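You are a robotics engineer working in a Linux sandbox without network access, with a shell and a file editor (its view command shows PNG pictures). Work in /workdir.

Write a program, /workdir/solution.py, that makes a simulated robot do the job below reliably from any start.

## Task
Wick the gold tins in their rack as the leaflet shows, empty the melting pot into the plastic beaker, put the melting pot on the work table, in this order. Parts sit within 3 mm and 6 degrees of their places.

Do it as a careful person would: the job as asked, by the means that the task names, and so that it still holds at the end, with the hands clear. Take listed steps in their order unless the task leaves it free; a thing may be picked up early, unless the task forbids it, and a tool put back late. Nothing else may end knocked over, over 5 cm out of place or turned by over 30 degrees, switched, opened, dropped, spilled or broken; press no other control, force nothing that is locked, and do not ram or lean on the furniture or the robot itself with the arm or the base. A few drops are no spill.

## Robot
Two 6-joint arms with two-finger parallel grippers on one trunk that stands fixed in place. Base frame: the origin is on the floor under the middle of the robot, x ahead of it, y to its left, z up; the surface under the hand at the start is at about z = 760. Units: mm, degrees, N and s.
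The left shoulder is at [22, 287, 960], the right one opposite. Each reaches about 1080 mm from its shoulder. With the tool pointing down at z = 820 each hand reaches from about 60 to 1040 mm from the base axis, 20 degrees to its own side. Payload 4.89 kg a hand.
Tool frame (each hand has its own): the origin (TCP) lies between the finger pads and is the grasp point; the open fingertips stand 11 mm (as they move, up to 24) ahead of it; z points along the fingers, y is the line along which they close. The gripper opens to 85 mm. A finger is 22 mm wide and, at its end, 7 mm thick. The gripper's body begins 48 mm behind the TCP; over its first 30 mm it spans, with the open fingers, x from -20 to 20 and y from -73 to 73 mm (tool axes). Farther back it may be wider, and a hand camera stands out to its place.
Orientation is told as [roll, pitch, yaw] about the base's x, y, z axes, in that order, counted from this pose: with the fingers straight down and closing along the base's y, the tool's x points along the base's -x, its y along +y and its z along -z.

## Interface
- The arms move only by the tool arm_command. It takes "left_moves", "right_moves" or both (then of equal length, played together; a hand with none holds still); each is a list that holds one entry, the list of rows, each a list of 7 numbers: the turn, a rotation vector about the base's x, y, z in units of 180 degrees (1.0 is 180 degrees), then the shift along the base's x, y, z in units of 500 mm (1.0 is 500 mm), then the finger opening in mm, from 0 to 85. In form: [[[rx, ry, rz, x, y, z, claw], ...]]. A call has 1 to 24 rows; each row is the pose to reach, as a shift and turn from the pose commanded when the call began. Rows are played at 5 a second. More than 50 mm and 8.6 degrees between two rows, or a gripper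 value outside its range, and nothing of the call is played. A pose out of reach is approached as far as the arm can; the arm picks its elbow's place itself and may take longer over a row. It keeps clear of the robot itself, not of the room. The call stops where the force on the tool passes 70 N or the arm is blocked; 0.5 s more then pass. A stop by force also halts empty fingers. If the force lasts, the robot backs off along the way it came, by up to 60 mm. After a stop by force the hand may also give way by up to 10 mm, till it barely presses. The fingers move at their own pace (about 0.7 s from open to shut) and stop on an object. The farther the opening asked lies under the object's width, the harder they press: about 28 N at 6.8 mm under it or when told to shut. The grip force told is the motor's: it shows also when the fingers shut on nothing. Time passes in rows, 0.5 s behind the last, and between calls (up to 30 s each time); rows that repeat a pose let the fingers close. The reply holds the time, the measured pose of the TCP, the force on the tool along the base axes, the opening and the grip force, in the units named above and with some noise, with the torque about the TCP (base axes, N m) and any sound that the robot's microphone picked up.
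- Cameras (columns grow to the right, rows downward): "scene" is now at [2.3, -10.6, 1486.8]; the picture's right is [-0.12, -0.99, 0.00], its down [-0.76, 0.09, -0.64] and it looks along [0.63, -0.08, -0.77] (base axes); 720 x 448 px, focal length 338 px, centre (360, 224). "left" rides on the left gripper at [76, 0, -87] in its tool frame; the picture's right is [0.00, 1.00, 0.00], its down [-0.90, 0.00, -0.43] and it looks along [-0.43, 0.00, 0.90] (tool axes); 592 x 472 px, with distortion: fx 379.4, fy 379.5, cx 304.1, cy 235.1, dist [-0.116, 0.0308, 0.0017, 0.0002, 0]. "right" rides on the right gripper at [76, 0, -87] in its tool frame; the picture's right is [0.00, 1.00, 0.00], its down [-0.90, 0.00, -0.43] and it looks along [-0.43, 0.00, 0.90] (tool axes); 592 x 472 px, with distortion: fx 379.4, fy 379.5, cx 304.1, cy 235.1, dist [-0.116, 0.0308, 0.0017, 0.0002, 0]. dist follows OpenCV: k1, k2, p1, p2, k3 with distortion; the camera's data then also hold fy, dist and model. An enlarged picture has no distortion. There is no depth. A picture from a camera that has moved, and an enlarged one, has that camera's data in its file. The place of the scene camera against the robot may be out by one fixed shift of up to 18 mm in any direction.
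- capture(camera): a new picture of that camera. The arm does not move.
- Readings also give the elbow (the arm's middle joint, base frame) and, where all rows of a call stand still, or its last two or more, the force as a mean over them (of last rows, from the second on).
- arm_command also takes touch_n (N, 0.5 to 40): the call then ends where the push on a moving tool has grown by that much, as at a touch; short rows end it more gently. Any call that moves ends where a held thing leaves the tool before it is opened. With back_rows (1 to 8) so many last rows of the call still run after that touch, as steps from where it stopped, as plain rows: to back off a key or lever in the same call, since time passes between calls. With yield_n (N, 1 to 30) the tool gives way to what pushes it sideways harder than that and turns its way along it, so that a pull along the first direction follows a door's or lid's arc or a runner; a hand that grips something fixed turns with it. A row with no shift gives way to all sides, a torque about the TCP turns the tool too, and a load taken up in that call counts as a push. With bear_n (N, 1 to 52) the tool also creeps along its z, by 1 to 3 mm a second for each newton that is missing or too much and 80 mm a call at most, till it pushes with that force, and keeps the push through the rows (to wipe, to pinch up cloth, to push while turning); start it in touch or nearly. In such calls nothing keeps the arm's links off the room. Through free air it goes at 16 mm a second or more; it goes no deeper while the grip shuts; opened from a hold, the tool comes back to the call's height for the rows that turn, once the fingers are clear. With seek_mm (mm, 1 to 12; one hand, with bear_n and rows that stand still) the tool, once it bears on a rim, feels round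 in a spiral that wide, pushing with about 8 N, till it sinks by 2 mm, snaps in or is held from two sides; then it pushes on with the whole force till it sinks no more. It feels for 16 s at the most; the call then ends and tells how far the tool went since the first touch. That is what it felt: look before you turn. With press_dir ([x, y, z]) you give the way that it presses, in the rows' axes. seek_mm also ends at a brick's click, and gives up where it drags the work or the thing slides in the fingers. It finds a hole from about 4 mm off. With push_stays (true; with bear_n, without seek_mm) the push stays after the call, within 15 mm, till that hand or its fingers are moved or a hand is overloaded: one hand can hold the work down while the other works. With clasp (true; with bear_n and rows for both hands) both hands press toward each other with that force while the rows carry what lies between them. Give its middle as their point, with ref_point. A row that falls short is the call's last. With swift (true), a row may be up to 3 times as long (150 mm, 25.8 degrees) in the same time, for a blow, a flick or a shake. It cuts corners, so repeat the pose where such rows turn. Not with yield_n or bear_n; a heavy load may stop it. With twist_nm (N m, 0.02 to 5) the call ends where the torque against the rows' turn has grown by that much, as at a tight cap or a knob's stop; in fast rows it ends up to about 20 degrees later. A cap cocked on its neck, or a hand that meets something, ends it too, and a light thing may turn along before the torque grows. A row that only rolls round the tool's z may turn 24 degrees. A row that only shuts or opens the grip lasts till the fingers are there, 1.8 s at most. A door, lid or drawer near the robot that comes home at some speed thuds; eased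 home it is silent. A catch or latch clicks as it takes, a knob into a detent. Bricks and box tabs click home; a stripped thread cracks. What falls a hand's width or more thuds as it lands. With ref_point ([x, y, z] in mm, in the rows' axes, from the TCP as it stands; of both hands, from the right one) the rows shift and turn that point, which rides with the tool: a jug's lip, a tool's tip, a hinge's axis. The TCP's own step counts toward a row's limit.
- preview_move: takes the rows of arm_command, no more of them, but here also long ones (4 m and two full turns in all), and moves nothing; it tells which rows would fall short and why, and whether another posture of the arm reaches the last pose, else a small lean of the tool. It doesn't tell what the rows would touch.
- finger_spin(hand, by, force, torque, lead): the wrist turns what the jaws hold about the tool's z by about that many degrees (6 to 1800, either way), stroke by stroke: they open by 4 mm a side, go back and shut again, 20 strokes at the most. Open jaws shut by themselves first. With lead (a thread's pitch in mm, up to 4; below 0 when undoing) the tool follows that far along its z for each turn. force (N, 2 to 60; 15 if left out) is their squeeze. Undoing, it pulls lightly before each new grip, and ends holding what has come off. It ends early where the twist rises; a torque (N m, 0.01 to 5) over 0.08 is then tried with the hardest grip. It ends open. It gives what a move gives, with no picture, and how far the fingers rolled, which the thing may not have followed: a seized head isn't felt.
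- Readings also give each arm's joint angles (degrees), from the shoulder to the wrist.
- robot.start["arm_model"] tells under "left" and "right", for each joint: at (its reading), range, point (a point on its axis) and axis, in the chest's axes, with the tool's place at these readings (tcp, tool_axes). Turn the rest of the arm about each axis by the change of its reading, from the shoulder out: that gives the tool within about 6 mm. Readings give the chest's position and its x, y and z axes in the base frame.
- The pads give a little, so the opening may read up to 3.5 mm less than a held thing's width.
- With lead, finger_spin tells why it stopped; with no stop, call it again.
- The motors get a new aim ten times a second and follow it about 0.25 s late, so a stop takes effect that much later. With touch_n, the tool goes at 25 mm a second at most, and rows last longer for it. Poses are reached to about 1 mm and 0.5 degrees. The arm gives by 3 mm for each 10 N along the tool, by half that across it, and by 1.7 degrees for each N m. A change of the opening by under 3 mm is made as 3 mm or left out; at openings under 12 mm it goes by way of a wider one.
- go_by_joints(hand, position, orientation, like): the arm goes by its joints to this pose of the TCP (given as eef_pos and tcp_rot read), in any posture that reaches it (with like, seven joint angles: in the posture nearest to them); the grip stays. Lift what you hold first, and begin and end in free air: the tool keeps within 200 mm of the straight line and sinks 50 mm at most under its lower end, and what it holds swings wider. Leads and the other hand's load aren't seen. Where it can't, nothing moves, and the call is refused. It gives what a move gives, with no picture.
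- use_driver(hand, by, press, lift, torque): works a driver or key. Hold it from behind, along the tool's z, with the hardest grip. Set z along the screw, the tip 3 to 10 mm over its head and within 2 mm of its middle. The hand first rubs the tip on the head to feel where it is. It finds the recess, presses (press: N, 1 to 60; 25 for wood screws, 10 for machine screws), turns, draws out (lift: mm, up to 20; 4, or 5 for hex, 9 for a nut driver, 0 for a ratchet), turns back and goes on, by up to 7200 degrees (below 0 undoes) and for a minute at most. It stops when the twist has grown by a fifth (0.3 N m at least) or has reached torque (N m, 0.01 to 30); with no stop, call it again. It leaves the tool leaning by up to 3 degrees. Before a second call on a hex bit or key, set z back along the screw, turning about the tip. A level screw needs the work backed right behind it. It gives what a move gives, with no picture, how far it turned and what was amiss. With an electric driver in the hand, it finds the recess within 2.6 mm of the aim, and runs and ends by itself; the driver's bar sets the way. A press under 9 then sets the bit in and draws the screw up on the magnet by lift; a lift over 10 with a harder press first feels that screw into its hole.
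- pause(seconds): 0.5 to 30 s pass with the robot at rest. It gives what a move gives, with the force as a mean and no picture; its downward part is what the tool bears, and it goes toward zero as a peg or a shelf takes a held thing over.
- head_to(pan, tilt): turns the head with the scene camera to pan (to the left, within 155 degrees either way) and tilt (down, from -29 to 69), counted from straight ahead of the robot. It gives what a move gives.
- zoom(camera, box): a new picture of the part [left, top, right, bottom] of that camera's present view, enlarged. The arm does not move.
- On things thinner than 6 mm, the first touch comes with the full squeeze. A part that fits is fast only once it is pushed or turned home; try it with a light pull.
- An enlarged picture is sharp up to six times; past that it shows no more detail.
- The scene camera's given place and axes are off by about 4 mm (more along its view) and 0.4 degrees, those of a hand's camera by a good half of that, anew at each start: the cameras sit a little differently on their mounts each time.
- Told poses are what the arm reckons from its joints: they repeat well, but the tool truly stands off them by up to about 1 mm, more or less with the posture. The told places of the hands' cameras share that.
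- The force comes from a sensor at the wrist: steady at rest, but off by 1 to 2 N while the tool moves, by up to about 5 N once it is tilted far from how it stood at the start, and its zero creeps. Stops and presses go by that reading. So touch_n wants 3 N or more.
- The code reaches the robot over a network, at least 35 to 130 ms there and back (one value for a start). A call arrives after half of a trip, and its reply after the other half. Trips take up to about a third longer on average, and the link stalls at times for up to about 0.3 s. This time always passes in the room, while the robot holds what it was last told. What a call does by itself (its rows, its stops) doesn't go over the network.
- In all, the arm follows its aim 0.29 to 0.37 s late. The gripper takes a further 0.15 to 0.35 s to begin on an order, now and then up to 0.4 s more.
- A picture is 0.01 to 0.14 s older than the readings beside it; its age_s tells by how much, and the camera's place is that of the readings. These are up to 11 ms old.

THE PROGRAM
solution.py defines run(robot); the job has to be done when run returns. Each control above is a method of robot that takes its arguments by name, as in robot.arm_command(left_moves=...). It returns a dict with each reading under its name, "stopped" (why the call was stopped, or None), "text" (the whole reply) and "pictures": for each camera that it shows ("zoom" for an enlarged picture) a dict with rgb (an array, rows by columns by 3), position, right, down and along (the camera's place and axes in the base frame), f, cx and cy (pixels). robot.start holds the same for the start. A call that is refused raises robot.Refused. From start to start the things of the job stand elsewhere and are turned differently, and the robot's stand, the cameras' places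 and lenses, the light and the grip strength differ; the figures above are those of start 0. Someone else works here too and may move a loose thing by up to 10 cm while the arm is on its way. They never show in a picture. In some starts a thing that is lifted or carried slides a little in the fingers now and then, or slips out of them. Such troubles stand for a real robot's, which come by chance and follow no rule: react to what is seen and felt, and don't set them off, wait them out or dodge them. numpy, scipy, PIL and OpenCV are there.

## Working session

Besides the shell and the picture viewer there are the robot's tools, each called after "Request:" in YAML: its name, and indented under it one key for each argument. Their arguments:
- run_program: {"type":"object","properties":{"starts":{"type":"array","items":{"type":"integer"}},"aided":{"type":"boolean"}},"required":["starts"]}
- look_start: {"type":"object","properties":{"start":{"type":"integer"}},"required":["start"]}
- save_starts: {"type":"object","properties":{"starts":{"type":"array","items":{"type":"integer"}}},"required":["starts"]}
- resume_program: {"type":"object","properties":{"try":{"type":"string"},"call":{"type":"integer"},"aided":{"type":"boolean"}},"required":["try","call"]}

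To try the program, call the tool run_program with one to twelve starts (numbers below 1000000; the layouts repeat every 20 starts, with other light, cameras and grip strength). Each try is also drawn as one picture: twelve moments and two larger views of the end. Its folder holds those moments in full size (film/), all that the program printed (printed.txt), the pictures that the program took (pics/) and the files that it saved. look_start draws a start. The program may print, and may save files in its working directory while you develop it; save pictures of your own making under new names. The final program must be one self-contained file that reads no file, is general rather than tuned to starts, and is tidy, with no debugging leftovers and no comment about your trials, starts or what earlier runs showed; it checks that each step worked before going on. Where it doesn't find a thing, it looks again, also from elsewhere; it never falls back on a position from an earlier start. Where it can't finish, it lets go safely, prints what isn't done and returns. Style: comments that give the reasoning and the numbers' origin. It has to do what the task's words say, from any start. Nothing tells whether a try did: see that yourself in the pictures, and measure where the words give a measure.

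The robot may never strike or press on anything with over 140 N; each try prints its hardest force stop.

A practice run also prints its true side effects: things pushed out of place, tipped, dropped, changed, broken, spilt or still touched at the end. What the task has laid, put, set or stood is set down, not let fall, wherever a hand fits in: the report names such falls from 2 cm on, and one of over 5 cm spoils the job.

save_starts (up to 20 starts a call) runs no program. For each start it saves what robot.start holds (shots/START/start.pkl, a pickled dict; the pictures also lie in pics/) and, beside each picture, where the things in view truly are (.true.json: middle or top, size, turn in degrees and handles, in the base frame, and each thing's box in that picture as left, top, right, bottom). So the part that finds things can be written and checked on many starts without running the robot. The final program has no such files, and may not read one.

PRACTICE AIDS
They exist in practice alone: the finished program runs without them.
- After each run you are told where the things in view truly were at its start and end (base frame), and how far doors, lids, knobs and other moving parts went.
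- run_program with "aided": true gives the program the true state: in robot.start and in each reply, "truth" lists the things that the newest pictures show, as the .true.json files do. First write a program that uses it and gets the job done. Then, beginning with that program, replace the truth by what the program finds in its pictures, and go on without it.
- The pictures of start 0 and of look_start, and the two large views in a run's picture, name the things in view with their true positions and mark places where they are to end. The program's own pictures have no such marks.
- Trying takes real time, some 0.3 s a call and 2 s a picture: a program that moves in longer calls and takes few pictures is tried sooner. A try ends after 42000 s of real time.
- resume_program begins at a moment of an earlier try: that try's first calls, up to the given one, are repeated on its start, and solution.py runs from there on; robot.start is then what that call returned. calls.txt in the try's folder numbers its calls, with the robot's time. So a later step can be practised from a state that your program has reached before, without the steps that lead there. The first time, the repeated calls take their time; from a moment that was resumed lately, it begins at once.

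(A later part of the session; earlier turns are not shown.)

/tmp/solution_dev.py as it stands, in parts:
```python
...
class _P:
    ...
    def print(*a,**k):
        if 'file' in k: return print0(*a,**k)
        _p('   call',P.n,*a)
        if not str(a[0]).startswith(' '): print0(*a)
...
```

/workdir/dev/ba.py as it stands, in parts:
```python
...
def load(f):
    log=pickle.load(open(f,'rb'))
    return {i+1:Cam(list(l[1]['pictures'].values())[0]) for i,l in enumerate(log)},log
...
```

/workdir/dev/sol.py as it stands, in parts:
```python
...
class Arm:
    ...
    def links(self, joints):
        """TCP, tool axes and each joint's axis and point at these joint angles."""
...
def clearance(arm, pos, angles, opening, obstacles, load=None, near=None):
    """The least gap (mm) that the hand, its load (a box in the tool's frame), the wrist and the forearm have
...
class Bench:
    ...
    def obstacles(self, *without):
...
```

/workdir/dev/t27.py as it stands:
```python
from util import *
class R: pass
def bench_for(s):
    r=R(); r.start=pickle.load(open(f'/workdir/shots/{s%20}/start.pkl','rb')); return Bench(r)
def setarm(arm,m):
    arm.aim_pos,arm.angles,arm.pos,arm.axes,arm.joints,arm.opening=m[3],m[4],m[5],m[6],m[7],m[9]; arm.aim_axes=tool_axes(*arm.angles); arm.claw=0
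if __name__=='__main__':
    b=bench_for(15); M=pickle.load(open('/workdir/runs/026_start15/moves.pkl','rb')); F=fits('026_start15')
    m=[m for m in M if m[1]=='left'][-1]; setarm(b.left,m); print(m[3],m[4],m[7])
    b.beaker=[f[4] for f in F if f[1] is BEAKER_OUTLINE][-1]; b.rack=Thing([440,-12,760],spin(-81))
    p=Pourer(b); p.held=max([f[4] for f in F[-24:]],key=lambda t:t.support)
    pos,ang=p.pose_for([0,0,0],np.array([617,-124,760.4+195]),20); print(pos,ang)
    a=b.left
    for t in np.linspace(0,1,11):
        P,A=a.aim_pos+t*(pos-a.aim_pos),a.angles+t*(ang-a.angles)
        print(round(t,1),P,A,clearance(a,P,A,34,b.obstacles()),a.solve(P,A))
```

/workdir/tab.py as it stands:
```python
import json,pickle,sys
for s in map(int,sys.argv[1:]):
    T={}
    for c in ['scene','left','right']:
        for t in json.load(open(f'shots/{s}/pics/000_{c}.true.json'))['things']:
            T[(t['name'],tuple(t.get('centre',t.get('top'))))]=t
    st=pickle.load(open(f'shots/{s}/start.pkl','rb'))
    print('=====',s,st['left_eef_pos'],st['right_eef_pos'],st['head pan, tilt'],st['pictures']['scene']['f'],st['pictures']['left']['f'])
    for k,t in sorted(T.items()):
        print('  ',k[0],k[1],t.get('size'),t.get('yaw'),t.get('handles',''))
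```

Request:
run_program:
  starts: [221,222,225,231,236,239]
  aided: true

```text
start 221: the program ran to its end; ended at 683 s after 371 calls; force stops 0; side effects: none; picture: runs/034_start221/film.png
truly, at the start (base frame, mm): wicking rack middle [647.0, 95.0, 790.0], turned 89.0 degrees; gold tealight tin middle [611.0, 324.0, 773.0], turned -95.0 degrees; gold tealight tin middle [605.0, 252.0, 773.0], turned -95.0 degrees; gold tealight tin middle [538.0, 313.0, 773.0], turned -79.0 degrees; gold tealight tin middle [525.0, 251.0, 773.0], turned -136.0 degrees; tabbed wick middle [461.0, -204.0, 780.0], turned 43.0 degrees; tabbed wick middle [517.0, -111.0, 784.0], turned -88.0 degrees; tabbed wick middle [462.0, -66.0, 780.0], turned -107.0 degrees; tabbed wick middle [461.0, -127.0, 780.0], turned -45.0 degrees; wick bar middle [578.0, -131.0, 779.0], turned -88.0 degrees; wick bar middle [628.0, -129.0, 779.0], turned -88.0 degrees; melting pot middle [882.0, 424.0, 864.0], turned -109.0 degrees; plastic beaker middle [794.0, 249.0, 816.0], turned 132.0 degrees; work table top [865.0, -223.0, 760.0], turned -90.0 degrees; tin board middle [572.0, 291.0, 764.0], turned -95.0 degrees; wick board middle [573.0, -131.0, 767.0], turned -88.0 degrees
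truly, at the end (base frame, mm): wicking rack middle [647.0, 95.0, 790.0], turned 89.0 degrees; gold tealight tin middle [679.0, 125.0, 781.0], turned -82.0 degrees; gold tealight tin middle [677.0, 64.0, 781.0], turned -80.0 degrees; gold tealight tin middle [616.0, 127.0, 781.0], turned -90.0 degrees; gold tealight tin middle [616.0, 64.0, 781.0], turned -136.0 degrees; tabbed wick middle [616.0, 126.0, 793.0], turned -45.0 degrees; wick bar middle [615.0, 95.0, 800.0], turned -91.0 degrees; wick bar middle [678.0, 95.0, 800.0], turned -91.0 degrees; melting pot middle [882.0, 424.0, 864.0], turned -109.0 degrees; plastic beaker middle [794.0, 249.0, 816.0], turned 132.0 degrees; work table top [865.0, -223.0, 760.0], turned -90.0 degrees; wicking leaflet middle [601.0, -476.0, 893.0], turned -85.0 degrees
truly, parts that move: power strip switch turns from -12 (shut) to 12 (open) degrees: 12 at the start, 12 to 12 on the way, 12 at the end; heat dial turns from 0 (shut) to 180 (open) degrees: 0 at the start, 0 to 0 on the way, 0 at the end
The tins are wicked, the wax is in the beaker and the melting pot stands on the table.

start 222: the program ran to its end; ended at 883 s after 443 calls; force stops 0; side effects: none; picture: runs/034_start222/film.png
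truly, at the start (base frame, mm): wicking rack middle [457.0, -124.0, 790.0], turned -77.0 degrees; gold tealight tin middle [482.0, 117.0, 773.0], turned -7.0 degrees; gold tealight tin middle [483.0, 30.0, 773.0], turned -35.0 degrees; gold tealight tin middle [403.0, 113.0, 773.0], turned -93.0 degrees; gold tealight tin middle [400.0, 41.0, 773.0], turned -93.0 degrees; tabbed wick middle [360.0, -401.0, 780.0], turned -155.0 degrees; tabbed wick middle [361.0, -346.0, 780.0], turned 151.0 degrees; tabbed wick middle [541.0, -310.0, 780.0], turned 57.0 degrees; tabbed wick middle [541.0, -419.0, 780.0], turned -138.0 degrees; wick bar middle [455.0, -335.0, 779.0], turned -90.0 degrees; wick bar middle [505.0, -335.0, 779.0], turned -90.0 degrees; melting pot middle [793.0, 225.0, 864.0], turned -103.0 degrees; plastic beaker middle [602.0, 47.0, 805.0], turned -24.0 degrees; work table top [765.0, -422.0, 760.0], turned -90.0 degrees; power strip switch middle [617.0, 346.0, 790.0], turned to 12.0 degrees (shut -12.0, open 12.0); tin board middle [437.0, 75.0, 764.0], turned -93.0 degrees
truly, at the end (base frame, mm): wicking rack middle [457.0, -124.0, 790.0], turned -77.0 degrees; gold tealight tin middle [419.0, -100.0, 781.0], turned -7.0 degrees; gold tealight tin middle [434.0, -160.0, 781.0], turned -66.0 degrees; gold tealight tin middle [479.0, -86.0, 781.0], turned -8.0 degrees; gold tealight tin middle [493.0, -146.0, 781.0], turned -77.0 degrees; tabbed wick middle [480.0, -87.0, 793.0], turned -155.0 degrees; tabbed wick middle [434.0, -161.0, 793.0], turned 159.0 degrees; tabbed wick middle [419.0, -101.0, 793.0], turned 57.0 degrees; tabbed wick middle [494.0, -146.0, 793.0], turned -135.0 degrees; wick bar middle [487.0, -117.0, 800.0], turned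 -77.0 degrees; wick bar middle [427.0, -131.0, 800.0], turned -77.0 degrees; melting pot middle [793.0, 225.0, 864.0], turned -103.0 degrees; plastic beaker middle [602.0, 47.0, 805.0], turned -24.0 degrees; work table top [765.0, -422.0, 760.0], turned -90.0 degrees; empty tealight tin middle [749.0, 478.0, 870.0], turned -107.0 degrees; wicking leaflet middle [551.0, -673.0, 893.0], turned -95.0 degrees
truly, parts that move: power strip switch turns from -12 (shut) to 12 (open) degrees: 12 at the start, 12 to 12 on the way, 12 at the end
The tins are wicked, the wax is in the beaker and the melting pot stands on the table.

start 225: the program ran to its end; ended at 807 s after 414 calls; force stops 0; side effects: none; picture: runs/034_start225/film.png
truly, at the start (base frame, mm): wicking rack middle [404.0, 29.0, 790.0], turned 48.0 degrees; gold tealight tin middle [443.0, 273.0, 773.0], turned -88.0 degrees; gold tealight tin middle [445.0, 201.0, 773.0], turned -88.0 degrees; gold tealight tin middle [351.0, 274.0, 773.0], turned -61.0 degrees; gold tealight tin middle [373.0, 199.0, 773.0], turned -88.0 degrees; tabbed wick middle [307.0, -102.0, 780.0], turned -157.0 degrees; tabbed wick middle [488.0, -174.0, 780.0], turned 11.0 degrees; wick bar middle [405.0, -185.0, 779.0], turned -90.0 degrees; wick bar middle [455.0, -185.0, 779.0], turned -90.0 degrees; melting pot middle [713.0, 373.0, 864.0], turned -110.0 degrees; plastic beaker middle [528.0, 195.0, 805.0], turned 103.0 degrees; work table top [715.0, -273.0, 760.0], turned -90.0 degrees; wick board middle [400.0, -185.0, 767.0], turned -90.0 degrees
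truly, at the end (base frame, mm): wicking rack middle [404.0, 29.0, 790.0], turned 48.0 degrees; gold tealight tin middle [448.0, 31.0, 781.0], turned -104.0 degrees; gold tealight tin middle [361.0, 26.0, 781.0], turned -178.0 degrees; gold tealight tin middle [402.0, 73.0, 781.0], turned -81.0 degrees; gold tealight tin middle [406.0, -16.0, 781.0], turned -90.0 degrees; tabbed wick middle [402.0, 72.0, 793.0], turned -156.0 degrees; wick bar middle [381.0, 48.0, 800.0], turned 48.0 degrees; wick bar middle [428.0, 8.0, 800.0], turned -132.0 degrees; melting pot middle [713.0, 373.0, 864.0], turned -110.0 degrees; plastic beaker middle [528.0, 195.0, 805.0], turned 103.0 degrees; work table top [715.0, -273.0, 760.0], turned -90.0 degrees; wicking leaflet middle [523.0, -532.0, 893.0], turned -90.0 degrees; power strip switch middle [552.0, 513.0, 790.0], turned to 12.0 degrees (shut -12.0, open 12.0); empty tealight tin middle [725.0, 556.0, 868.0], turned -93.0 degrees; hot plate plug middle [633.0, 512.0, 790.0], turned -91.0 degrees; empty tealight tin middle [699.0, 628.0, 870.0], turned -107.0 degrees
truly, parts that move: power strip switch turns from -12 (shut) to 12 (open) degrees: 12 at the start, 12 to 12 on the way, 12 at the end; heat dial turns from 0 (shut) to 180 (open) degrees: 0 at the start, 0 to 0 on the way, 0 at the end
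The tins are wicked, the wax is in the beaker and the melting pot stands on the table.

start 231: the program ran to its end; ended at 1629 s after 908 calls; force stops 0; side effects: none; picture: runs/034_start231/film.png
truly, at the start (base frame, mm): wicking rack middle [535.0, -16.0, 790.0], turned 165.0 degrees; gold tealight tin middle [535.0, 240.0, 773.0], turned -180.0 degrees; gold tealight tin middle [537.0, 162.0, 773.0], turned -123.0 degrees; gold tealight tin middle [427.0, 213.0, 773.0], turned 131.0 degrees; gold tealight tin middle [453.0, 132.0, 773.0], turned 7.0 degrees; tabbed wick middle [460.0, -160.0, 784.0], turned -84.0 degrees; tabbed wick middle [465.0, -204.0, 784.0], turned -84.0 degrees; tabbed wick middle [469.0, -248.0, 784.0], turned -84.0 degrees; tabbed wick middle [411.0, -259.0, 780.0], turned -14.0 degrees; wick bar middle [527.0, -219.0, 779.0], turned -84.0 degrees; wick bar middle [576.0, -214.0, 779.0], turned -84.0 degrees; melting pot middle [832.0, 324.0, 864.0], turned -109.0 degrees; plastic beaker middle [698.0, 150.0, 805.0], turned -37.0 degrees; work table top [815.0, -323.0, 760.0], turned -90.0 degrees; tin board middle [484.0, 183.0, 764.0], turned -90.0 degrees
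truly, at the end (base frame, mm): wicking rack middle [535.0, -16.0, 790.0], turned 165.0 degrees; gold tealight tin middle [513.0, 22.0, 781.0], turned 51.0 degrees; gold tealight tin middle [497.0, -39.0, 781.0], turned -122.0 degrees; gold tealight tin middle [573.0, 6.0, 781.0], turned 145.0 degrees; gold tealight tin middle [557.0, -54.0, 781.0], turned 6.0 degrees; tabbed wick middle [573.0, 6.0, 793.0], turned -84.0 degrees; tabbed wick middle [497.0, -38.0, 793.0], turned 62.0 degrees; tabbed wick middle [557.0, -54.0, 793.0], turned -84.0 degrees; tabbed wick middle [428.0, 212.0, 784.0], turned -15.0 degrees; wick bar middle [527.0, -219.0, 779.0], turned -84.0 degrees; wick bar middle [576.0, -214.0, 779.0], turned -84.0 degrees; melting pot middle [832.0, 324.0, 864.0], turned -109.0 degrees; plastic beaker middle [698.0, 150.0, 805.0], turned -37.0 degrees; work table top [815.0, -323.0, 760.0], turned -90.0 degrees; wicking leaflet middle [609.0, -560.0, 893.0], turned -87.0 degrees
truly, parts that move: power strip switch turns from -12 (shut) to 12 (open) degrees: 12 at the start, 12 to 12 on the way, 12 at the end; heat dial turns from 0 (shut) to 180 (open) degrees: 0 at the start, 0 to 0 on the way, 0 at the end
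Stopped, as not all wicks could be put in place. Not done: standing the wicks and laying the bars, emptying the melting pot, putting the melting pot on the table.

start 236: the program ran to its end; ended at 1630 s after 869 calls; force stops 0; side effects: none; picture: runs/034_start236/film.png
truly, at the start (base frame, mm): wicking rack middle [471.0, 80.0, 790.0], turned 141.0 degrees; gold tealight tin middle [475.0, 322.0, 773.0], turned -85.0 degrees; gold tealight tin middle [482.0, 250.0, 773.0], turned -85.0 degrees; gold tealight tin middle [381.0, 331.0, 773.0], turned 68.0 degrees; gold tealight tin middle [410.0, 243.0, 773.0], turned -85.0 degrees; tabbed wick middle [357.0, -116.0, 780.0], turned 160.0 degrees; tabbed wick middle [395.0, -113.0, 784.0], turned -90.0 degrees; tabbed wick middle [389.0, -238.0, 780.0], turned -83.0 degrees; tabbed wick middle [395.0, -201.0, 784.0], turned -90.0 degrees; wick bar middle [455.0, -135.0, 779.0], turned -90.0 degrees; wick bar middle [505.0, -135.0, 779.0], turned -90.0 degrees; melting pot middle [787.0, 423.0, 864.0], turned -101.0 degrees; plastic beaker middle [602.0, 244.0, 805.0], turned 145.0 degrees; work table top [765.0, -223.0, 760.0], turned -90.0 degrees
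truly, at the end (base frame, mm): wicking rack middle [471.0, 80.0, 790.0], turned 141.0 degrees; gold tealight tin middle [466.0, 123.0, 781.0], turned 1.0 degrees; gold tealight tin middle [476.0, 36.0, 781.0], turned -102.0 degrees; gold tealight tin middle [427.0, 75.0, 781.0], turned 54.0 degrees; gold tealight tin middle [515.0, 85.0, 781.0], turned -84.0 degrees; tabbed wick middle [476.0, 320.0, 784.0], turned 44.0 degrees; wick bar middle [460.0, -128.0, 779.0], turned -88.0 degrees; wick bar middle [505.0, -135.0, 779.0], turned -90.0 degrees; melting pot middle [787.0, 423.0, 864.0], turned -101.0 degrees; plastic beaker middle [602.0, 244.0, 805.0], turned 145.0 degrees; work table top [765.0, -223.0, 760.0], turned -90.0 degrees; wicking leaflet middle [560.0, -458.0, 893.0], turned -87.0 degrees; power strip switch middle [606.0, 536.0, 790.0], turned to 12.0 degrees (shut -12.0, open 12.0); tin board middle [442.0, 282.0, 764.0], turned -85.0 degrees; hot plate plug middle [686.0, 548.0, 790.0], turned -82.0 degrees
truly, parts that move: power strip switch turns from -12 (shut) to 12 (open) degrees: 12 at the start, 12 to 12 on the way, 12 at the end
Stopped, as not all wicks could be put in place. Not done: standing the wicks and laying the bars, emptying the melting pot, putting the melting pot on the table.

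start 239: the program ran to its end; ended at 1191 s after 543 calls; force stops 0; side effects: none; picture: runs/034_start239/film.png
truly, at the start (base frame, mm): wicking rack middle [466.0, 33.0, 790.0], turned -128.0 degrees; gold tealight tin middle [511.0, 289.0, 773.0], turned 3.0 degrees; gold tealight tin middle [536.0, 182.0, 773.0], turned -13.0 degrees; gold tealight tin middle [457.0, 273.0, 773.0], turned -92.0 degrees; gold tealight tin middle [478.0, 200.0, 773.0], turned -15.0 degrees; tabbed wick middle [542.0, -236.0, 780.0], turned -79.0 degrees; tabbed wick middle [403.0, -168.0, 784.0], turned -94.0 degrees; tabbed wick middle [363.0, -238.0, 780.0], turned -37.0 degrees; tabbed wick middle [363.0, -278.0, 780.0], turned -54.0 degrees; wick bar middle [462.0, -194.0, 779.0], turned -94.0 degrees; wick bar middle [512.0, -197.0, 779.0], turned -94.0 degrees; melting pot middle [781.0, 375.0, 864.0], turned -100.0 degrees; plastic beaker middle [664.0, 215.0, 805.0], turned 97.0 degrees; work table top [765.0, -272.0, 760.0], turned -90.0 degrees; wick board middle [457.0, -193.0, 767.0], turned -94.0 degrees; fringed coaster middle [718.0, -184.0, 762.0], turned -90.0 degrees
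truly, at the end (base frame, mm): wicking rack middle [466.0, 33.0, 790.0], turned -128.0 degrees; gold tealight tin middle [461.0, 76.0, 781.0], turned 0.0 degrees; gold tealight tin middle [471.0, -11.0, 781.0], turned -13.0 degrees; gold tealight tin middle [422.0, 27.0, 781.0], turned -136.0 degrees; gold tealight tin middle [510.0, 38.0, 781.0], turned -145.0 degrees; tabbed wick middle [461.0, 75.0, 793.0], turned -50.0 degrees; tabbed wick middle [456.0, 272.0, 784.0], turned -84.0 degrees; wick bar middle [462.0, -194.0, 779.0], turned -94.0 degrees; wick bar middle [512.0, -198.0, 779.0], turned -94.0 degrees; melting pot middle [781.0, 375.0, 864.0], turned -100.0 degrees; plastic beaker middle [664.0, 215.0, 805.0], turned 97.0 degrees; work table top [765.0, -272.0, 760.0], turned -90.0 degrees; wicking leaflet middle [565.0, -520.0, 893.0], turned -92.0 degrees; power strip switch middle [599.0, 487.0, 790.0], turned to 12.0 degrees (shut -12.0, open 12.0); hot plate plug middle [679.0, 500.0, 790.0], turned -81.0 degrees; power strip middle [643.0, 494.0, 774.0], turned -81.0 degrees
truly, parts that move: power strip switch turns from -12 (shut) to 12 (open) degrees: 12 at the start, 12 to 12 on the way, 12 at the end; heat dial turns from 0 (shut) to 180 (open) degrees: 0 at the start, 0 to 0 on the way, 0 at the end
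Stopped, as not all wicks could be put in place. Not done: standing the wicks and laying the bars, emptying the melting pot, putting the melting pot on the table.
```

```bash
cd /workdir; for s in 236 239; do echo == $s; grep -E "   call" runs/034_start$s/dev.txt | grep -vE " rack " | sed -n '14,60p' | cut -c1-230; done
```

```text
== 236
   call 121   put tin tool [ 0.09 -0.08] high -0.1 [-0.6  0.4  0.4] 37.1 4.5 [105.   -0.1  -0.3] True
   call 141   note bar [ 458. -143.  760.] 4 [([455.1, -135.1, 778.2], 0, 0.86), ([505.1, -135.3, 778.1], 0, 0.84)]
   call 141   note wick [ 458. -143.  760.] 4 [([389.2, -238.2, 779.3], 0, 0.9), ([395.2, -201.3, 783.5], 0, 0.89), ([357.5, -115.7, 779.7], 0, 0.87), ([395.1, -112.9, 784.1], 0, 0.86)]
   call 147   grip 2.4 24.1 [0. 0. 0.] None False
   call 153   put wick tool [0.02 0.07] high 18.0 [-0.6  0.2  1.3] 2.4 24.2 [-30.   0.   0.] True
   call 160   put wick tool [ 0.38 -0.03] high 17.7 [-0.8 -0.1  1.8] 2.4 23.6 [-30.   -0.2   0.1] True
   call 167   put wick tool [-0.05 -0.07] high 17.9 [ 0.5 -0.1  1.3] 2.4 23.8 [-30.    0.2  -0.1] True
   call 174   put wick tool [0.06 0.02] high 17.8 [ 0.2 -0.1  2.1] 2.4 24.1 [-30.   0.   0.] True
   call 181   put wick tool [0.26 0.39] high 17.7 [0.7 0.1 1.9] 2.4 23.2 [-30.   -0.1  -0.2] True
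   call 188   put wick tool [-0.16  0.2 ] high 17.8 [0.  0.2 1.4] 2.4 24.0 [-30.   -0.1   0.3] True
   call 191   aside [476. 321. 762.] [-30.   0.   0.]
   call 202   note wick [476. 321. 770.] 2 [([389.2, -238.2, 779.3], 0, 0.9), ([395.2, -201.3, 783.5], 0, 0.89), ([357.5, -115.7, 779.7], 0, 0.87), ([475.6, 320.9, 782.3], 0, 0.99)]
   call 208   grip 2.4 23.7 [60.  0.  0.] None False
   call 209   FAULT drop wick 0.6 [60. 55.  0.]
   call 210   lost forced [421.7  27.4 875.3]
   call 221   note wick [393. -22. 770.] 4 [([389.2, -238.2, 779.3], 0, 0.9), ([395.2, -201.3, 783.5], 0, 0.89), ([475.6, 320.9, 782.3], 0, 0.99), ([413.7, 13.5, 763.1], 100, 0.64)]
   call 228   grip 2.4 23.3 [-119.  -36.    0.] (6, 3.3) False
   call 232   aside [382. 331. 763.] [-90.  60.   0.]
   call 234 t501 STOP stopped in row 21 (right hand): the arm was blocked (forearm on something outside); the commanded pose is now the measured one
   call 244   note wick [381. 377. 770.] 2 [([389.2, -238.2, 779.3], 0, 0.9), ([395.2, -201.3, 783.5], 0, 0.89), ([476.5, 320.9, 781.0], 0, 0.9), ([381.3, 338.2, 781.1], 0, 0.88)]
   call 250   grip 2.4 23.6 [60.  0.  0.] None False
   call 260   put wick tool [-0.11  0.3 ] high -2.4 [0.  0.2 1.7] 2.4 23.7 [60.   0.6 -0.2] True
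   call 271   put wick tool [-0.12  0.25] high -0.1 [0.  0.3 1.8] 2.4 23.7 [60.   0.9  0.2] True
   call 282   grip 2.4 23.9 [60.  0.  0.] None False
   call 284   FAULT drop wick 0.05 [-90.  55.   0.]
   call 285   lost forced [387.2 326.9 844.9]
   call 292   note wick [387. 384. 770.] 2 [([389.2, -238.2, 779.3], 0, 0.9), ([395.2, -201.3, 783.5], 0, 0.89), ([386.9, 344.3, 768.9], 89, 0.77)]
   call 298   grip 2.4 23.5 [60.  0.  0.] None False
   call 304   put wick tool [-0.11  0.05] high 17.3 [-0.6  0.1  1.9] 2.4 24.1 [60.   0.2 -0. ] True
   call 311   put wick tool [-0.15  0.22] high 17.5 [-0.6 -0.3  2.5] 2.4 23.5 [60.   0.3  0.2] True
   call 318   put wick tool [0.03 0.  ] high 17.4 [-0.1  0.1  2.2] 2.4 23.7 [60.   0.2 -0. ] True
   call 325   put wick tool [0.17 0.28] high 17.5 [ 0.  -0.1  2.3] 2.4 23.5 [60.   0.3  0.2] True
   call 332   put wick tool [0.18 0.16] high 17.6 [-0.5 -0.5  2.5] 2.4 24.2 [60.   0.3  0.2] True
   call 339   put wick tool [-0.04 -0.09] high 17.5 [-0.3  0.   1.1] 2.4 24.0 [60.   0.2 -0. ] True
   call 342   aside [476. 321. 762.] [60.  0.  0.]
   call 353   note wick [475. 320. 770.] 2 [([389.2, -238.2, 779.3], 0, 0.9), ([475.5, 320.2, 783.3], 0, 0.96), ([387.0, 344.6, 769.0], 88, 0.8)]
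   call 359   grip 2.4 23.4 [60.  0.  0.] None False
   call 369   put wick tool [-0.04  0.37] high -0.3 [ 0.  -0.3  2.2] 2.4 23.6 [60.   0.3  0.4] True
   call 380   grip 2.4 23.6 [60.  0.  0.] None False
   call 386   put wick tool [-0.25 -0.32] high 17.4 [-0.8 -0.2  2.2] 2.4 23.8 [60.   0.4 -0.1] True
   call 393   put wick tool [-0.22 -0.12] high 17.2 [ 0.  -0.4  1.4] 2.4 23.9 [60.   0.2  0. ] True
   call 400   put wick tool [ 0.06 -0.01] high 17.0 [-0.7 -0.4  1.2] 2.4 23.8 [60.   0.4 -0.1] True
   call 407   put wick tool [-0.32 -0.  ] high 17.2 [-0.1 -0.4  2.6] 2.4 24.0 [60.   0.2  0. ] True
   call 414   put wick tool [-0.03  0.08] high 17.0 [-0.7  0.   2. ] 2.4 24.3 [60.   0.2  0. ] True
   call 422   put wick tool [-0.09  0.28] high 16.8 [-0.5  0.1  2.3] 2.4 24.3 [60.   0.   0.7] True
   call 425   aside [476. 321. 762.] [60.  0.  0.]
   call 436   note wick [475. 320. 770.] 2 [([475.5, 320.0, 782.6], 0, 0.99), ([386.9, 344.4, 768.5], 90, 0.75)]
== 239
   call 117   note tin [336.  33. 771.] 4 [([511.3, 289.2, 773.9], 0, 0.88), ([456.8, 272.8, 774.0], 0, 0.81), ([343.4, 56.9, 769.1], 2, 0.71)]
   call 123   grip 37.4 10.1 [60.  0.  0.] None False
   call 133   put tin tool [ 0.1  -0.44] high 0.3 [0.3 0.3 1.4] 37.4 10.1 [60.  -1.8 -0.5] True
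   call 144   grip 37.4 10.9 [60.  0.  0.] None False
   call 154   put tin tool [ 0.71 -0.27] high -0.3 [0.3 0.1 1. ] 37.4 10.3 [15.  -1.1 -0.6] True
   call 165   grip 36.8 7.5 [15.  0.  0.] None False
   call 175   put tin tool [-0.4   0.13] high -0.4 [ 0.2 -0.2  0.3] 36.8 7.0 [15.  -0.4  0.1] True
   call 195   note bar [ 451. -196.  760.] 4 [([461.6, -193.8, 778.3], 0, 0.96), ([511.5, -197.3, 778.3], 0, 0.95)]
   call 195   note wick [ 451. -196.  760.] 4 [([363.2, -238.2, 779.1], 0, 0.9), ([403.2, -167.9, 784.1], 0, 0.84), ([362.8, -278.7, 779.3], 0, 0.82), ([541.7, -236.3, 779.6], 0, 0.79)]
   call 201   grip 2.4 22.6 [0. 0. 0.] None False
   call 202   FAULT drop wick 0.01 [ 0. 55.  0.]
   call 203   lost forced [ 404.4 -165.2  844.7]
   call 214   note wick [ 347. -165.  770.] 4 [([362.8, -278.7, 779.3], 0, 0.82), ([541.7, -236.3, 779.6], 0, 0.79), ([363.0, -238.4, 779.8], 0, 0.9), ([385.7, -165.6, 768.7], 85, 0.69)]
   call 221 t490 STOP stopped in row 3 (right hand): the held thing left the tool; the commanded pose is now the measured one
   call 221   lost the right hand lost its load [ 396.5 -165.   817.9]
   call 232   note wick [ 350. -165.  770.] 4 [([362.8, -278.7, 779.3], 0, 0.82), ([541.7, -236.3, 779.6], 0, 0.79), ([362.9, -238.3, 780.0], 0, 0.89), ([385.6, -165.8, 768.8], 87, 0.68)]
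   call 240 t541 STOP stopped in row 3 (right hand): the held thing left the tool; the commanded pose is now the measured one
   call 240   lost the right hand lost its load [ 396.3 -165.6  818.2]
   call 252   note wick [ 355. -165.  770.] 4 [([362.8, -278.7, 779.3], 0, 0.82), ([541.7, -236.3, 779.6], 0, 0.79), ([363.1, -238.4, 779.7], 0, 0.86), ([385.6, -166.3, 768.6], 85, 0.73)]
   call 260 t600 STOP stopped in row 3 (right hand): the held thing left the tool; the commanded pose is now the measured one
   call 260   lost the right hand lost its load [ 394.9 -165.5  815.4]
   call 272   note wick [ 354. -167.  770.] 4 [([362.8, -278.7, 779.3], 0, 0.82), ([541.7, -236.3, 779.6], 0, 0.79), ([363.2, -238.4, 779.4], 0, 0.89), ([385.8, -166.7, 768.6], 84, 0.71)]
   call 279 t652 STOP stopped in row 3 (right hand): the held thing left the tool; the commanded pose is now the measured one
   call 279   lost the right hand lost its load [ 396.1 -166.1  817.7]
   call 290   note wick [ 349. -167.  770.] 4 [([362.8, -278.7, 779.3], 0, 0.82), ([541.7, -236.3, 779.6], 0, 0.79), ([363.0, -238.3, 779.9], 0, 0.89), ([386.4, -166.9, 769.1], 84, 0.62)]
   call 297 t700 STOP stopped in row 3 (right hand): the held thing left the tool; the commanded pose is now the measured one
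   call 297   lost the right hand lost its load [ 396.4 -166.8  814.7]
   call 308   note wick [ 350. -167.  770.] 4 [([362.8, -278.7, 779.3], 0, 0.82), ([541.7, -236.3, 779.6], 0, 0.79), ([363.1, -238.5, 779.7], 0, 0.92), ([386.4, -167.6, 768.8], 83, 0.71)]
   call 314   grip 2.4 22.4 [-2. 42.  0.] (6, 3.3) False
   call 317   aside [457. 273. 764.] [  0. -41.   0.]
   call 328   note wick [481. 273. 770.] 2 [([362.8, -278.7, 779.3], 0, 0.82), ([541.7, -236.3, 779.6], 0, 0.79), ([363.1, -238.5, 779.7], 0, 0.92), ([456.2, 272.0, 783.0], 0, 0.99), ([369.9, 211.2, 777.3], 0, 0.59)]
   call 330   lost a wick has been moved [369.8 210.6 878.7]
   call 339   note wick [370. 210. 770.] 3 [([362.8, -278.7, 779.3], 0, 0.82), ([541.7, -236.3, 779.6], 0, 0.79), ([363.1, -238.5, 779.7], 0, 0.92), ([456.2, 272.3, 782.9], 0, 0.97)]
   call 345   grip 2.4 22.5 [60.  0.  0.] None False
   call 355   put wick tool [0.16 0.1 ] high -1.1 [-0.5 -0.4  0.2] 2.4 22.4 [60.  -0.2  0.2] True
   call 366   grip 2.4 22.9 [60. 12.  0.] None False
   call 376   put wick tool [ 0.29 -0.43] high -0.1 [-0.9  0.3  2. ] 2.4 22.1 [90.  12.3 -0.5] True
   call 387   grip 2.4 22.3 [90.  0.  0.] None False
   call 388   FAULT drop wick 0.54 [90. 55.  0.]
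   call 389   lost forced [442.2 -88.7 875. ]
   call 400   note wick [ 443. -146.  770.] 4 [([362.8, -278.7, 779.3], 0, 0.82), ([442.5, -103.6, 768.4], 109, 0.71)]
   call 407   grip 2.4 23.3 [-90. -24.   0.] (13, 3.3) False
   call 427   aside [457. 273. 764.] [-60.  60.   0.]
   call 438   note wick [432. 317. 770.] 2 [([362.8, -278.7, 779.3], 0, 0.82), ([457.9, 272.3, 783.1], 0, 1.0), ([339.3, 317.9, 779.7], 0, 0.62)]
   call 444   grip 2.4 22.5 [60.  0.  0.] None False
   call 454   put wick tool [-0.19  0.12] high -0.6 [-0.8  0.   0.9] 2.4 23.1 [60.  -0.1  0. ] True
   call 461   lost a wick has been moved [338.3 317.8 880.8]
```

```bash
cd /workdir; grep -E "   call" runs/034_start239/dev.txt | grep -vE " rack " | sed -n '60,100p' | cut -c1-230; grep -E "FAULT drop tin" -A3 runs/034_start23[16]/dev.txt | cut -c1-200; python3 - <<'EOF'
import pickle,numpy as np
np.set_printoptions(precision=1,suppress=True,linewidth=200)
M=pickle.load(open('/workdir/runs/034_start236/moves.pkl','rb'))
for m in M:
    if 480<m[2]<512: print(m[0],m[1],m[2],m[3],m[4],m[5],m[7],m[8])
EOF
sed -n '230,237p' runs/034_start236/calls.txt | cut -c1-300
```

```text
   call 461   lost a wick has been moved [338.3 317.8 880.8]
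   call 468   note wick [339. 318. 770.] 2 [([362.8, -278.7, 779.3], 0, 0.82)]
   call 474   grip 2.4 22.1 [60.  0.  0.] None False
   call 480   put wick tool [-0.13 -0.29] high 16.9 [-1.   0.1  1.2] 2.4 23.1 [30.  -0.3  0.1] True
   call 487   put wick tool [ 0.05 -0.05] high 17.0 [-0.8  0.4  0.4] 2.4 23.3 [30.  0.  0.] True
   call 494   put wick tool [-0.41  0.01] high 16.7 [-0.8  0.7  0.7] 2.4 22.8 [30.   0.2  0.1] True
   call 502   put wick tool [-0.15 -0.46] high 16.5 [-1.  -0.1  1.7] 2.4 22.8 [30.  -0.1 -0.3] True
   call 509   put wick tool [-0.09 -0.  ] high 16.4 [-0.6 -0.4  0.8] 2.4 22.6 [30.  0.  0.] True
   call 517   put wick tool [-0.02  0.42] high 16.2 [-0.9  0.   0.4] 2.4 22.8 [30.   0.1 -0.2] True
   call 520   aside [457. 273. 764.] [30.  0.  0.]
   call 531   note wick [456. 273. 770.] 2 [([456.8, 272.1, 782.7], 0, 0.96), ([348.8, 316.0, 777.6], 8, 0.6), ([380.9, 209.7, 781.7], 0, 0.56)]
   call 533   lost a wick has been moved [380.4 209.3 882.5]
   call 542   note wick [380. 210. 770.] 3 [([348.8, 316.0, 777.6], 8, 0.6), ([456.7, 272.1, 782.7], 0, 0.96)]
   call 542 Stopped, as not all wicks could be put in place. Not done: standing the wicks and laying the bars, emptying the melting pot, putting the melting pot on the table.
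runs/034_start231/dev.txt:   call 110   FAULT drop tin 0.18 [60. 55.  0.]
runs/034_start231/dev.txt-   call 111   lost forced [531.4 201.4 844.9]
runs/034_start231/dev.txt-   call 114   rack [535.25 -16.84 759.31] 165.2 0.94
runs/034_start231/dev.txt-89 t258 measure tin_outline [477.46 113.54 765.1 ] d [-0.2   0.43  1.26] rot [0. 0. 0.] s0.66
--
runs/034_start236/dev.txt:   call 72   FAULT drop tin 0.66 [ 0. 55.  0.]
runs/034_start236/dev.txt-   call 73   lost forced [443.6 158.4 874.8]
runs/034_start236/dev.txt-   call 76   rack [471.    79.06 758.53] 141.4 0.96
runs/034_start236/dev.txt-60 t189 measure tin_outline [361.33 144.33 758.76] d [ 1.11 -0.71 -4.45] rot [0. 0. 0.] s0.75
travel right 482.9 [418.   21.4 860.9] [-119.4  -36.     0. ] [418.   20.8 861.1] [ 42.   38.5   0.   78.6  82.6 101.  164.6] [-0.5  1.8 -0.7]
travel right 488.1 [418.   21.4 860.9] [-90.  60.   0.] [418.2  21.1 861.2] [ 14.7  31.2   0.  135.1 190.2  33.5 117.7] [ 0.6 -1.3  2.6]
travel right 491.2 [382.2 308.2 860.9] [-90.  60.   0.] [382.1 308.3 861. ] [ 45.6  49.4   0.   98.2 198.5  53.1 153.6] [ 1.1 -1.9  2.3]
set_down right 495.0 [382.2 308.2 806. ] [-90.  60.   0.] [382.  308.2 805.6] [ 45.6  55.9   0.   96.7 203.4  53.1 153.6] [ 0.1 -1.9  2.5]
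set_down right 500.6 [382.2 308.2 773. ] [-90.  60.   0.] [380.5 316.7 803. ] [ 46.3  57.    0.   95.3 204.3  53.6 154. ] [ 0.4 -1.5  1.9]
let_go right 502.5 [380.5 316.7 803. ] [-90.  60.   0.] [380.6 316.8 803.1] [ 46.2  56.9   0.   95.2 203.4  53.2 154.5] [ 0.3 -2.3  2. ]
let_go right 504.9 [380.6 316.8 873.1] [-90.  60.   0.] [380.6 316.5 873.1] [ 46.2  48.7   0.   97.1 197.2  53.2 154.5] [ 0.4 -1.3  1.4]
find right 506.5 [380.6 316.8 890. ] [-90.  60.   0.] [380.4 316.8 890.3] [ 46.2  46.8   0.   97.3 195.5  53.2 154.5] [-0.2 -1.4  2.5]
230 482.9 s arm_command
231 488.1 s arm_command
232 491.2 s arm_command
233 495.0 s arm_command
234 500.6 s arm_command
235 502.5 s arm_command
236 504.9 s arm_command
237 506.5 s arm_command
```

View /workdir/runs/034_start236/film.png

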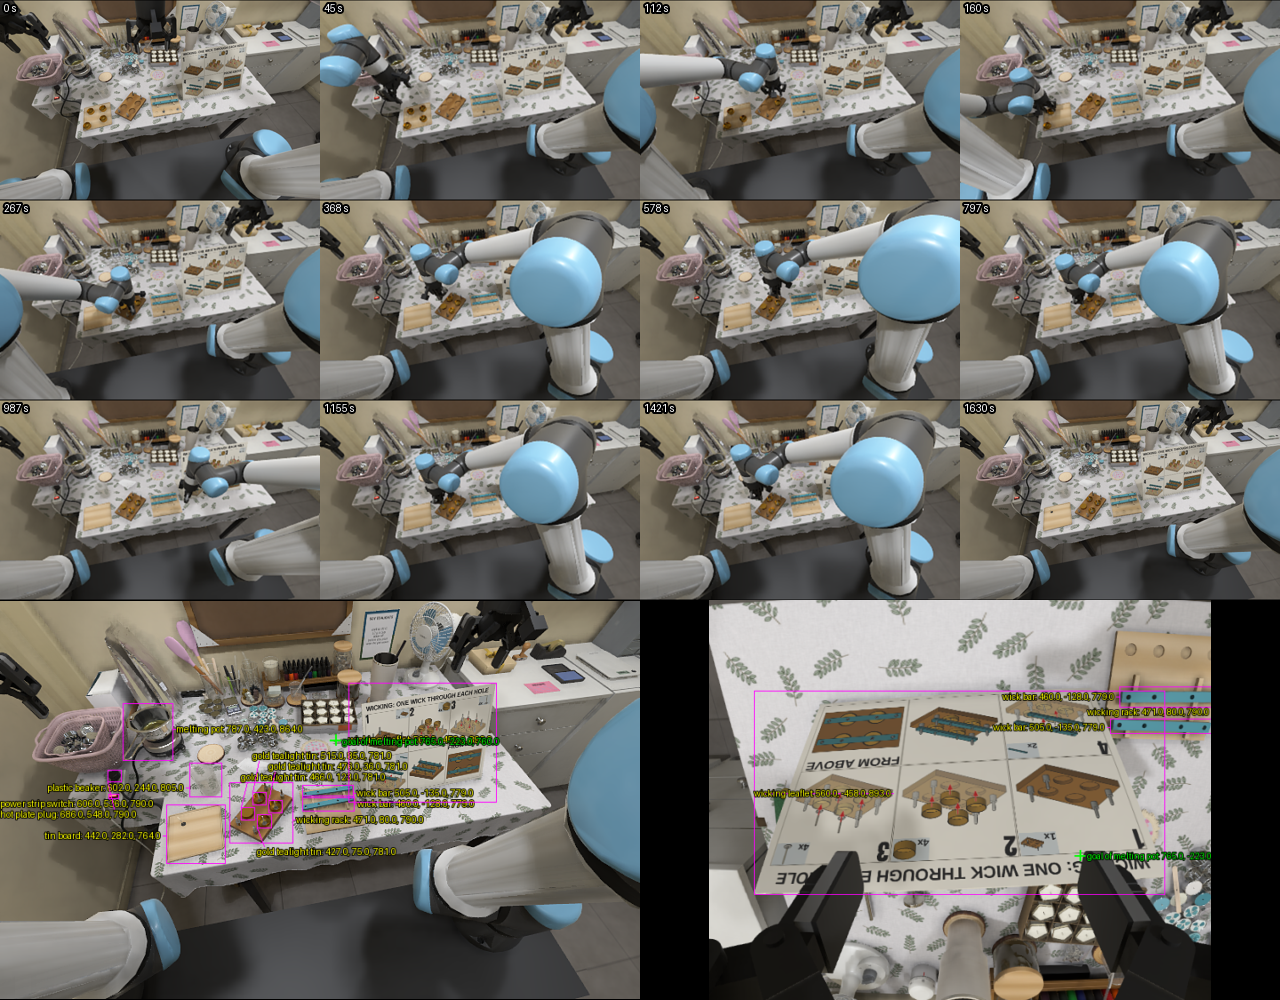

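```bash
cd /workdir/dev; cat > t57.py <<'EOF'
from t27 import *
b=bench_for(236); a=b.right
j=np.array([46.2,56.9,0,95.2,203.4,53.2,154.5]); tcp,tool,ax,P=a.links(j); print(tcp); print(P); print(ax)
print(a.model['range'])
M=pickle.load(open('/workdir/runs/034_start236/moves.pkl','rb'))
m=[m for m in M if m[2]==495.0 or abs(m[2]-495)<.2][0]; setarm(a,m)
print(clearance(a,np.array([382.2,308.2,791]),(-90,60,0),18,b.obstacles()))
EOF
python3 t57.py; python3 ../tab.py 16
```

```text
[379.84 316.64 802.34]
[[  59.9  -420.1   959.9 ]
 [ -39.67 -324.62  959.9 ]
 [ -39.67 -324.62  959.9 ]
 [ 301.33 -158.34 1191.89]
 [ 428.22  -25.93  845.42]
 [ 336.57   61.97  845.42]
 [ 379.84  193.61  873.44]]
[[ 0.    0.    1.  ]
 [-0.72  0.69  0.  ]
 [ 0.    0.    0.  ]
 [-0.72  0.69  0.  ]
 [ 0.72 -0.69 -0.  ]
 [-0.43 -0.45 -0.78]
 [ 0.    0.87 -0.5 ]]
[[-170.0, 170.0], [-95.0, 112.0], [0.0, 0.0], [2.0, 164.0], [-66.0, 273.0], [-170.0, 170.0], [-175.0, 175.0]]
12.598131667252915Traceback (most recent call last):
  File "/workdir/dev/../tab.py", line 5, in <module>
    for t in json.load(open(f'shots/{s}/pics/000_{c}.true.json'))['things']:
                       ~~~~^^^^^^^^^^^^^^^^^^^^^^^^^^^^^^^^^^^^^
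FileNotFoundError: [Errno 2] No such file or directory: 'shots/16/pics/000_scene.true.json'
```

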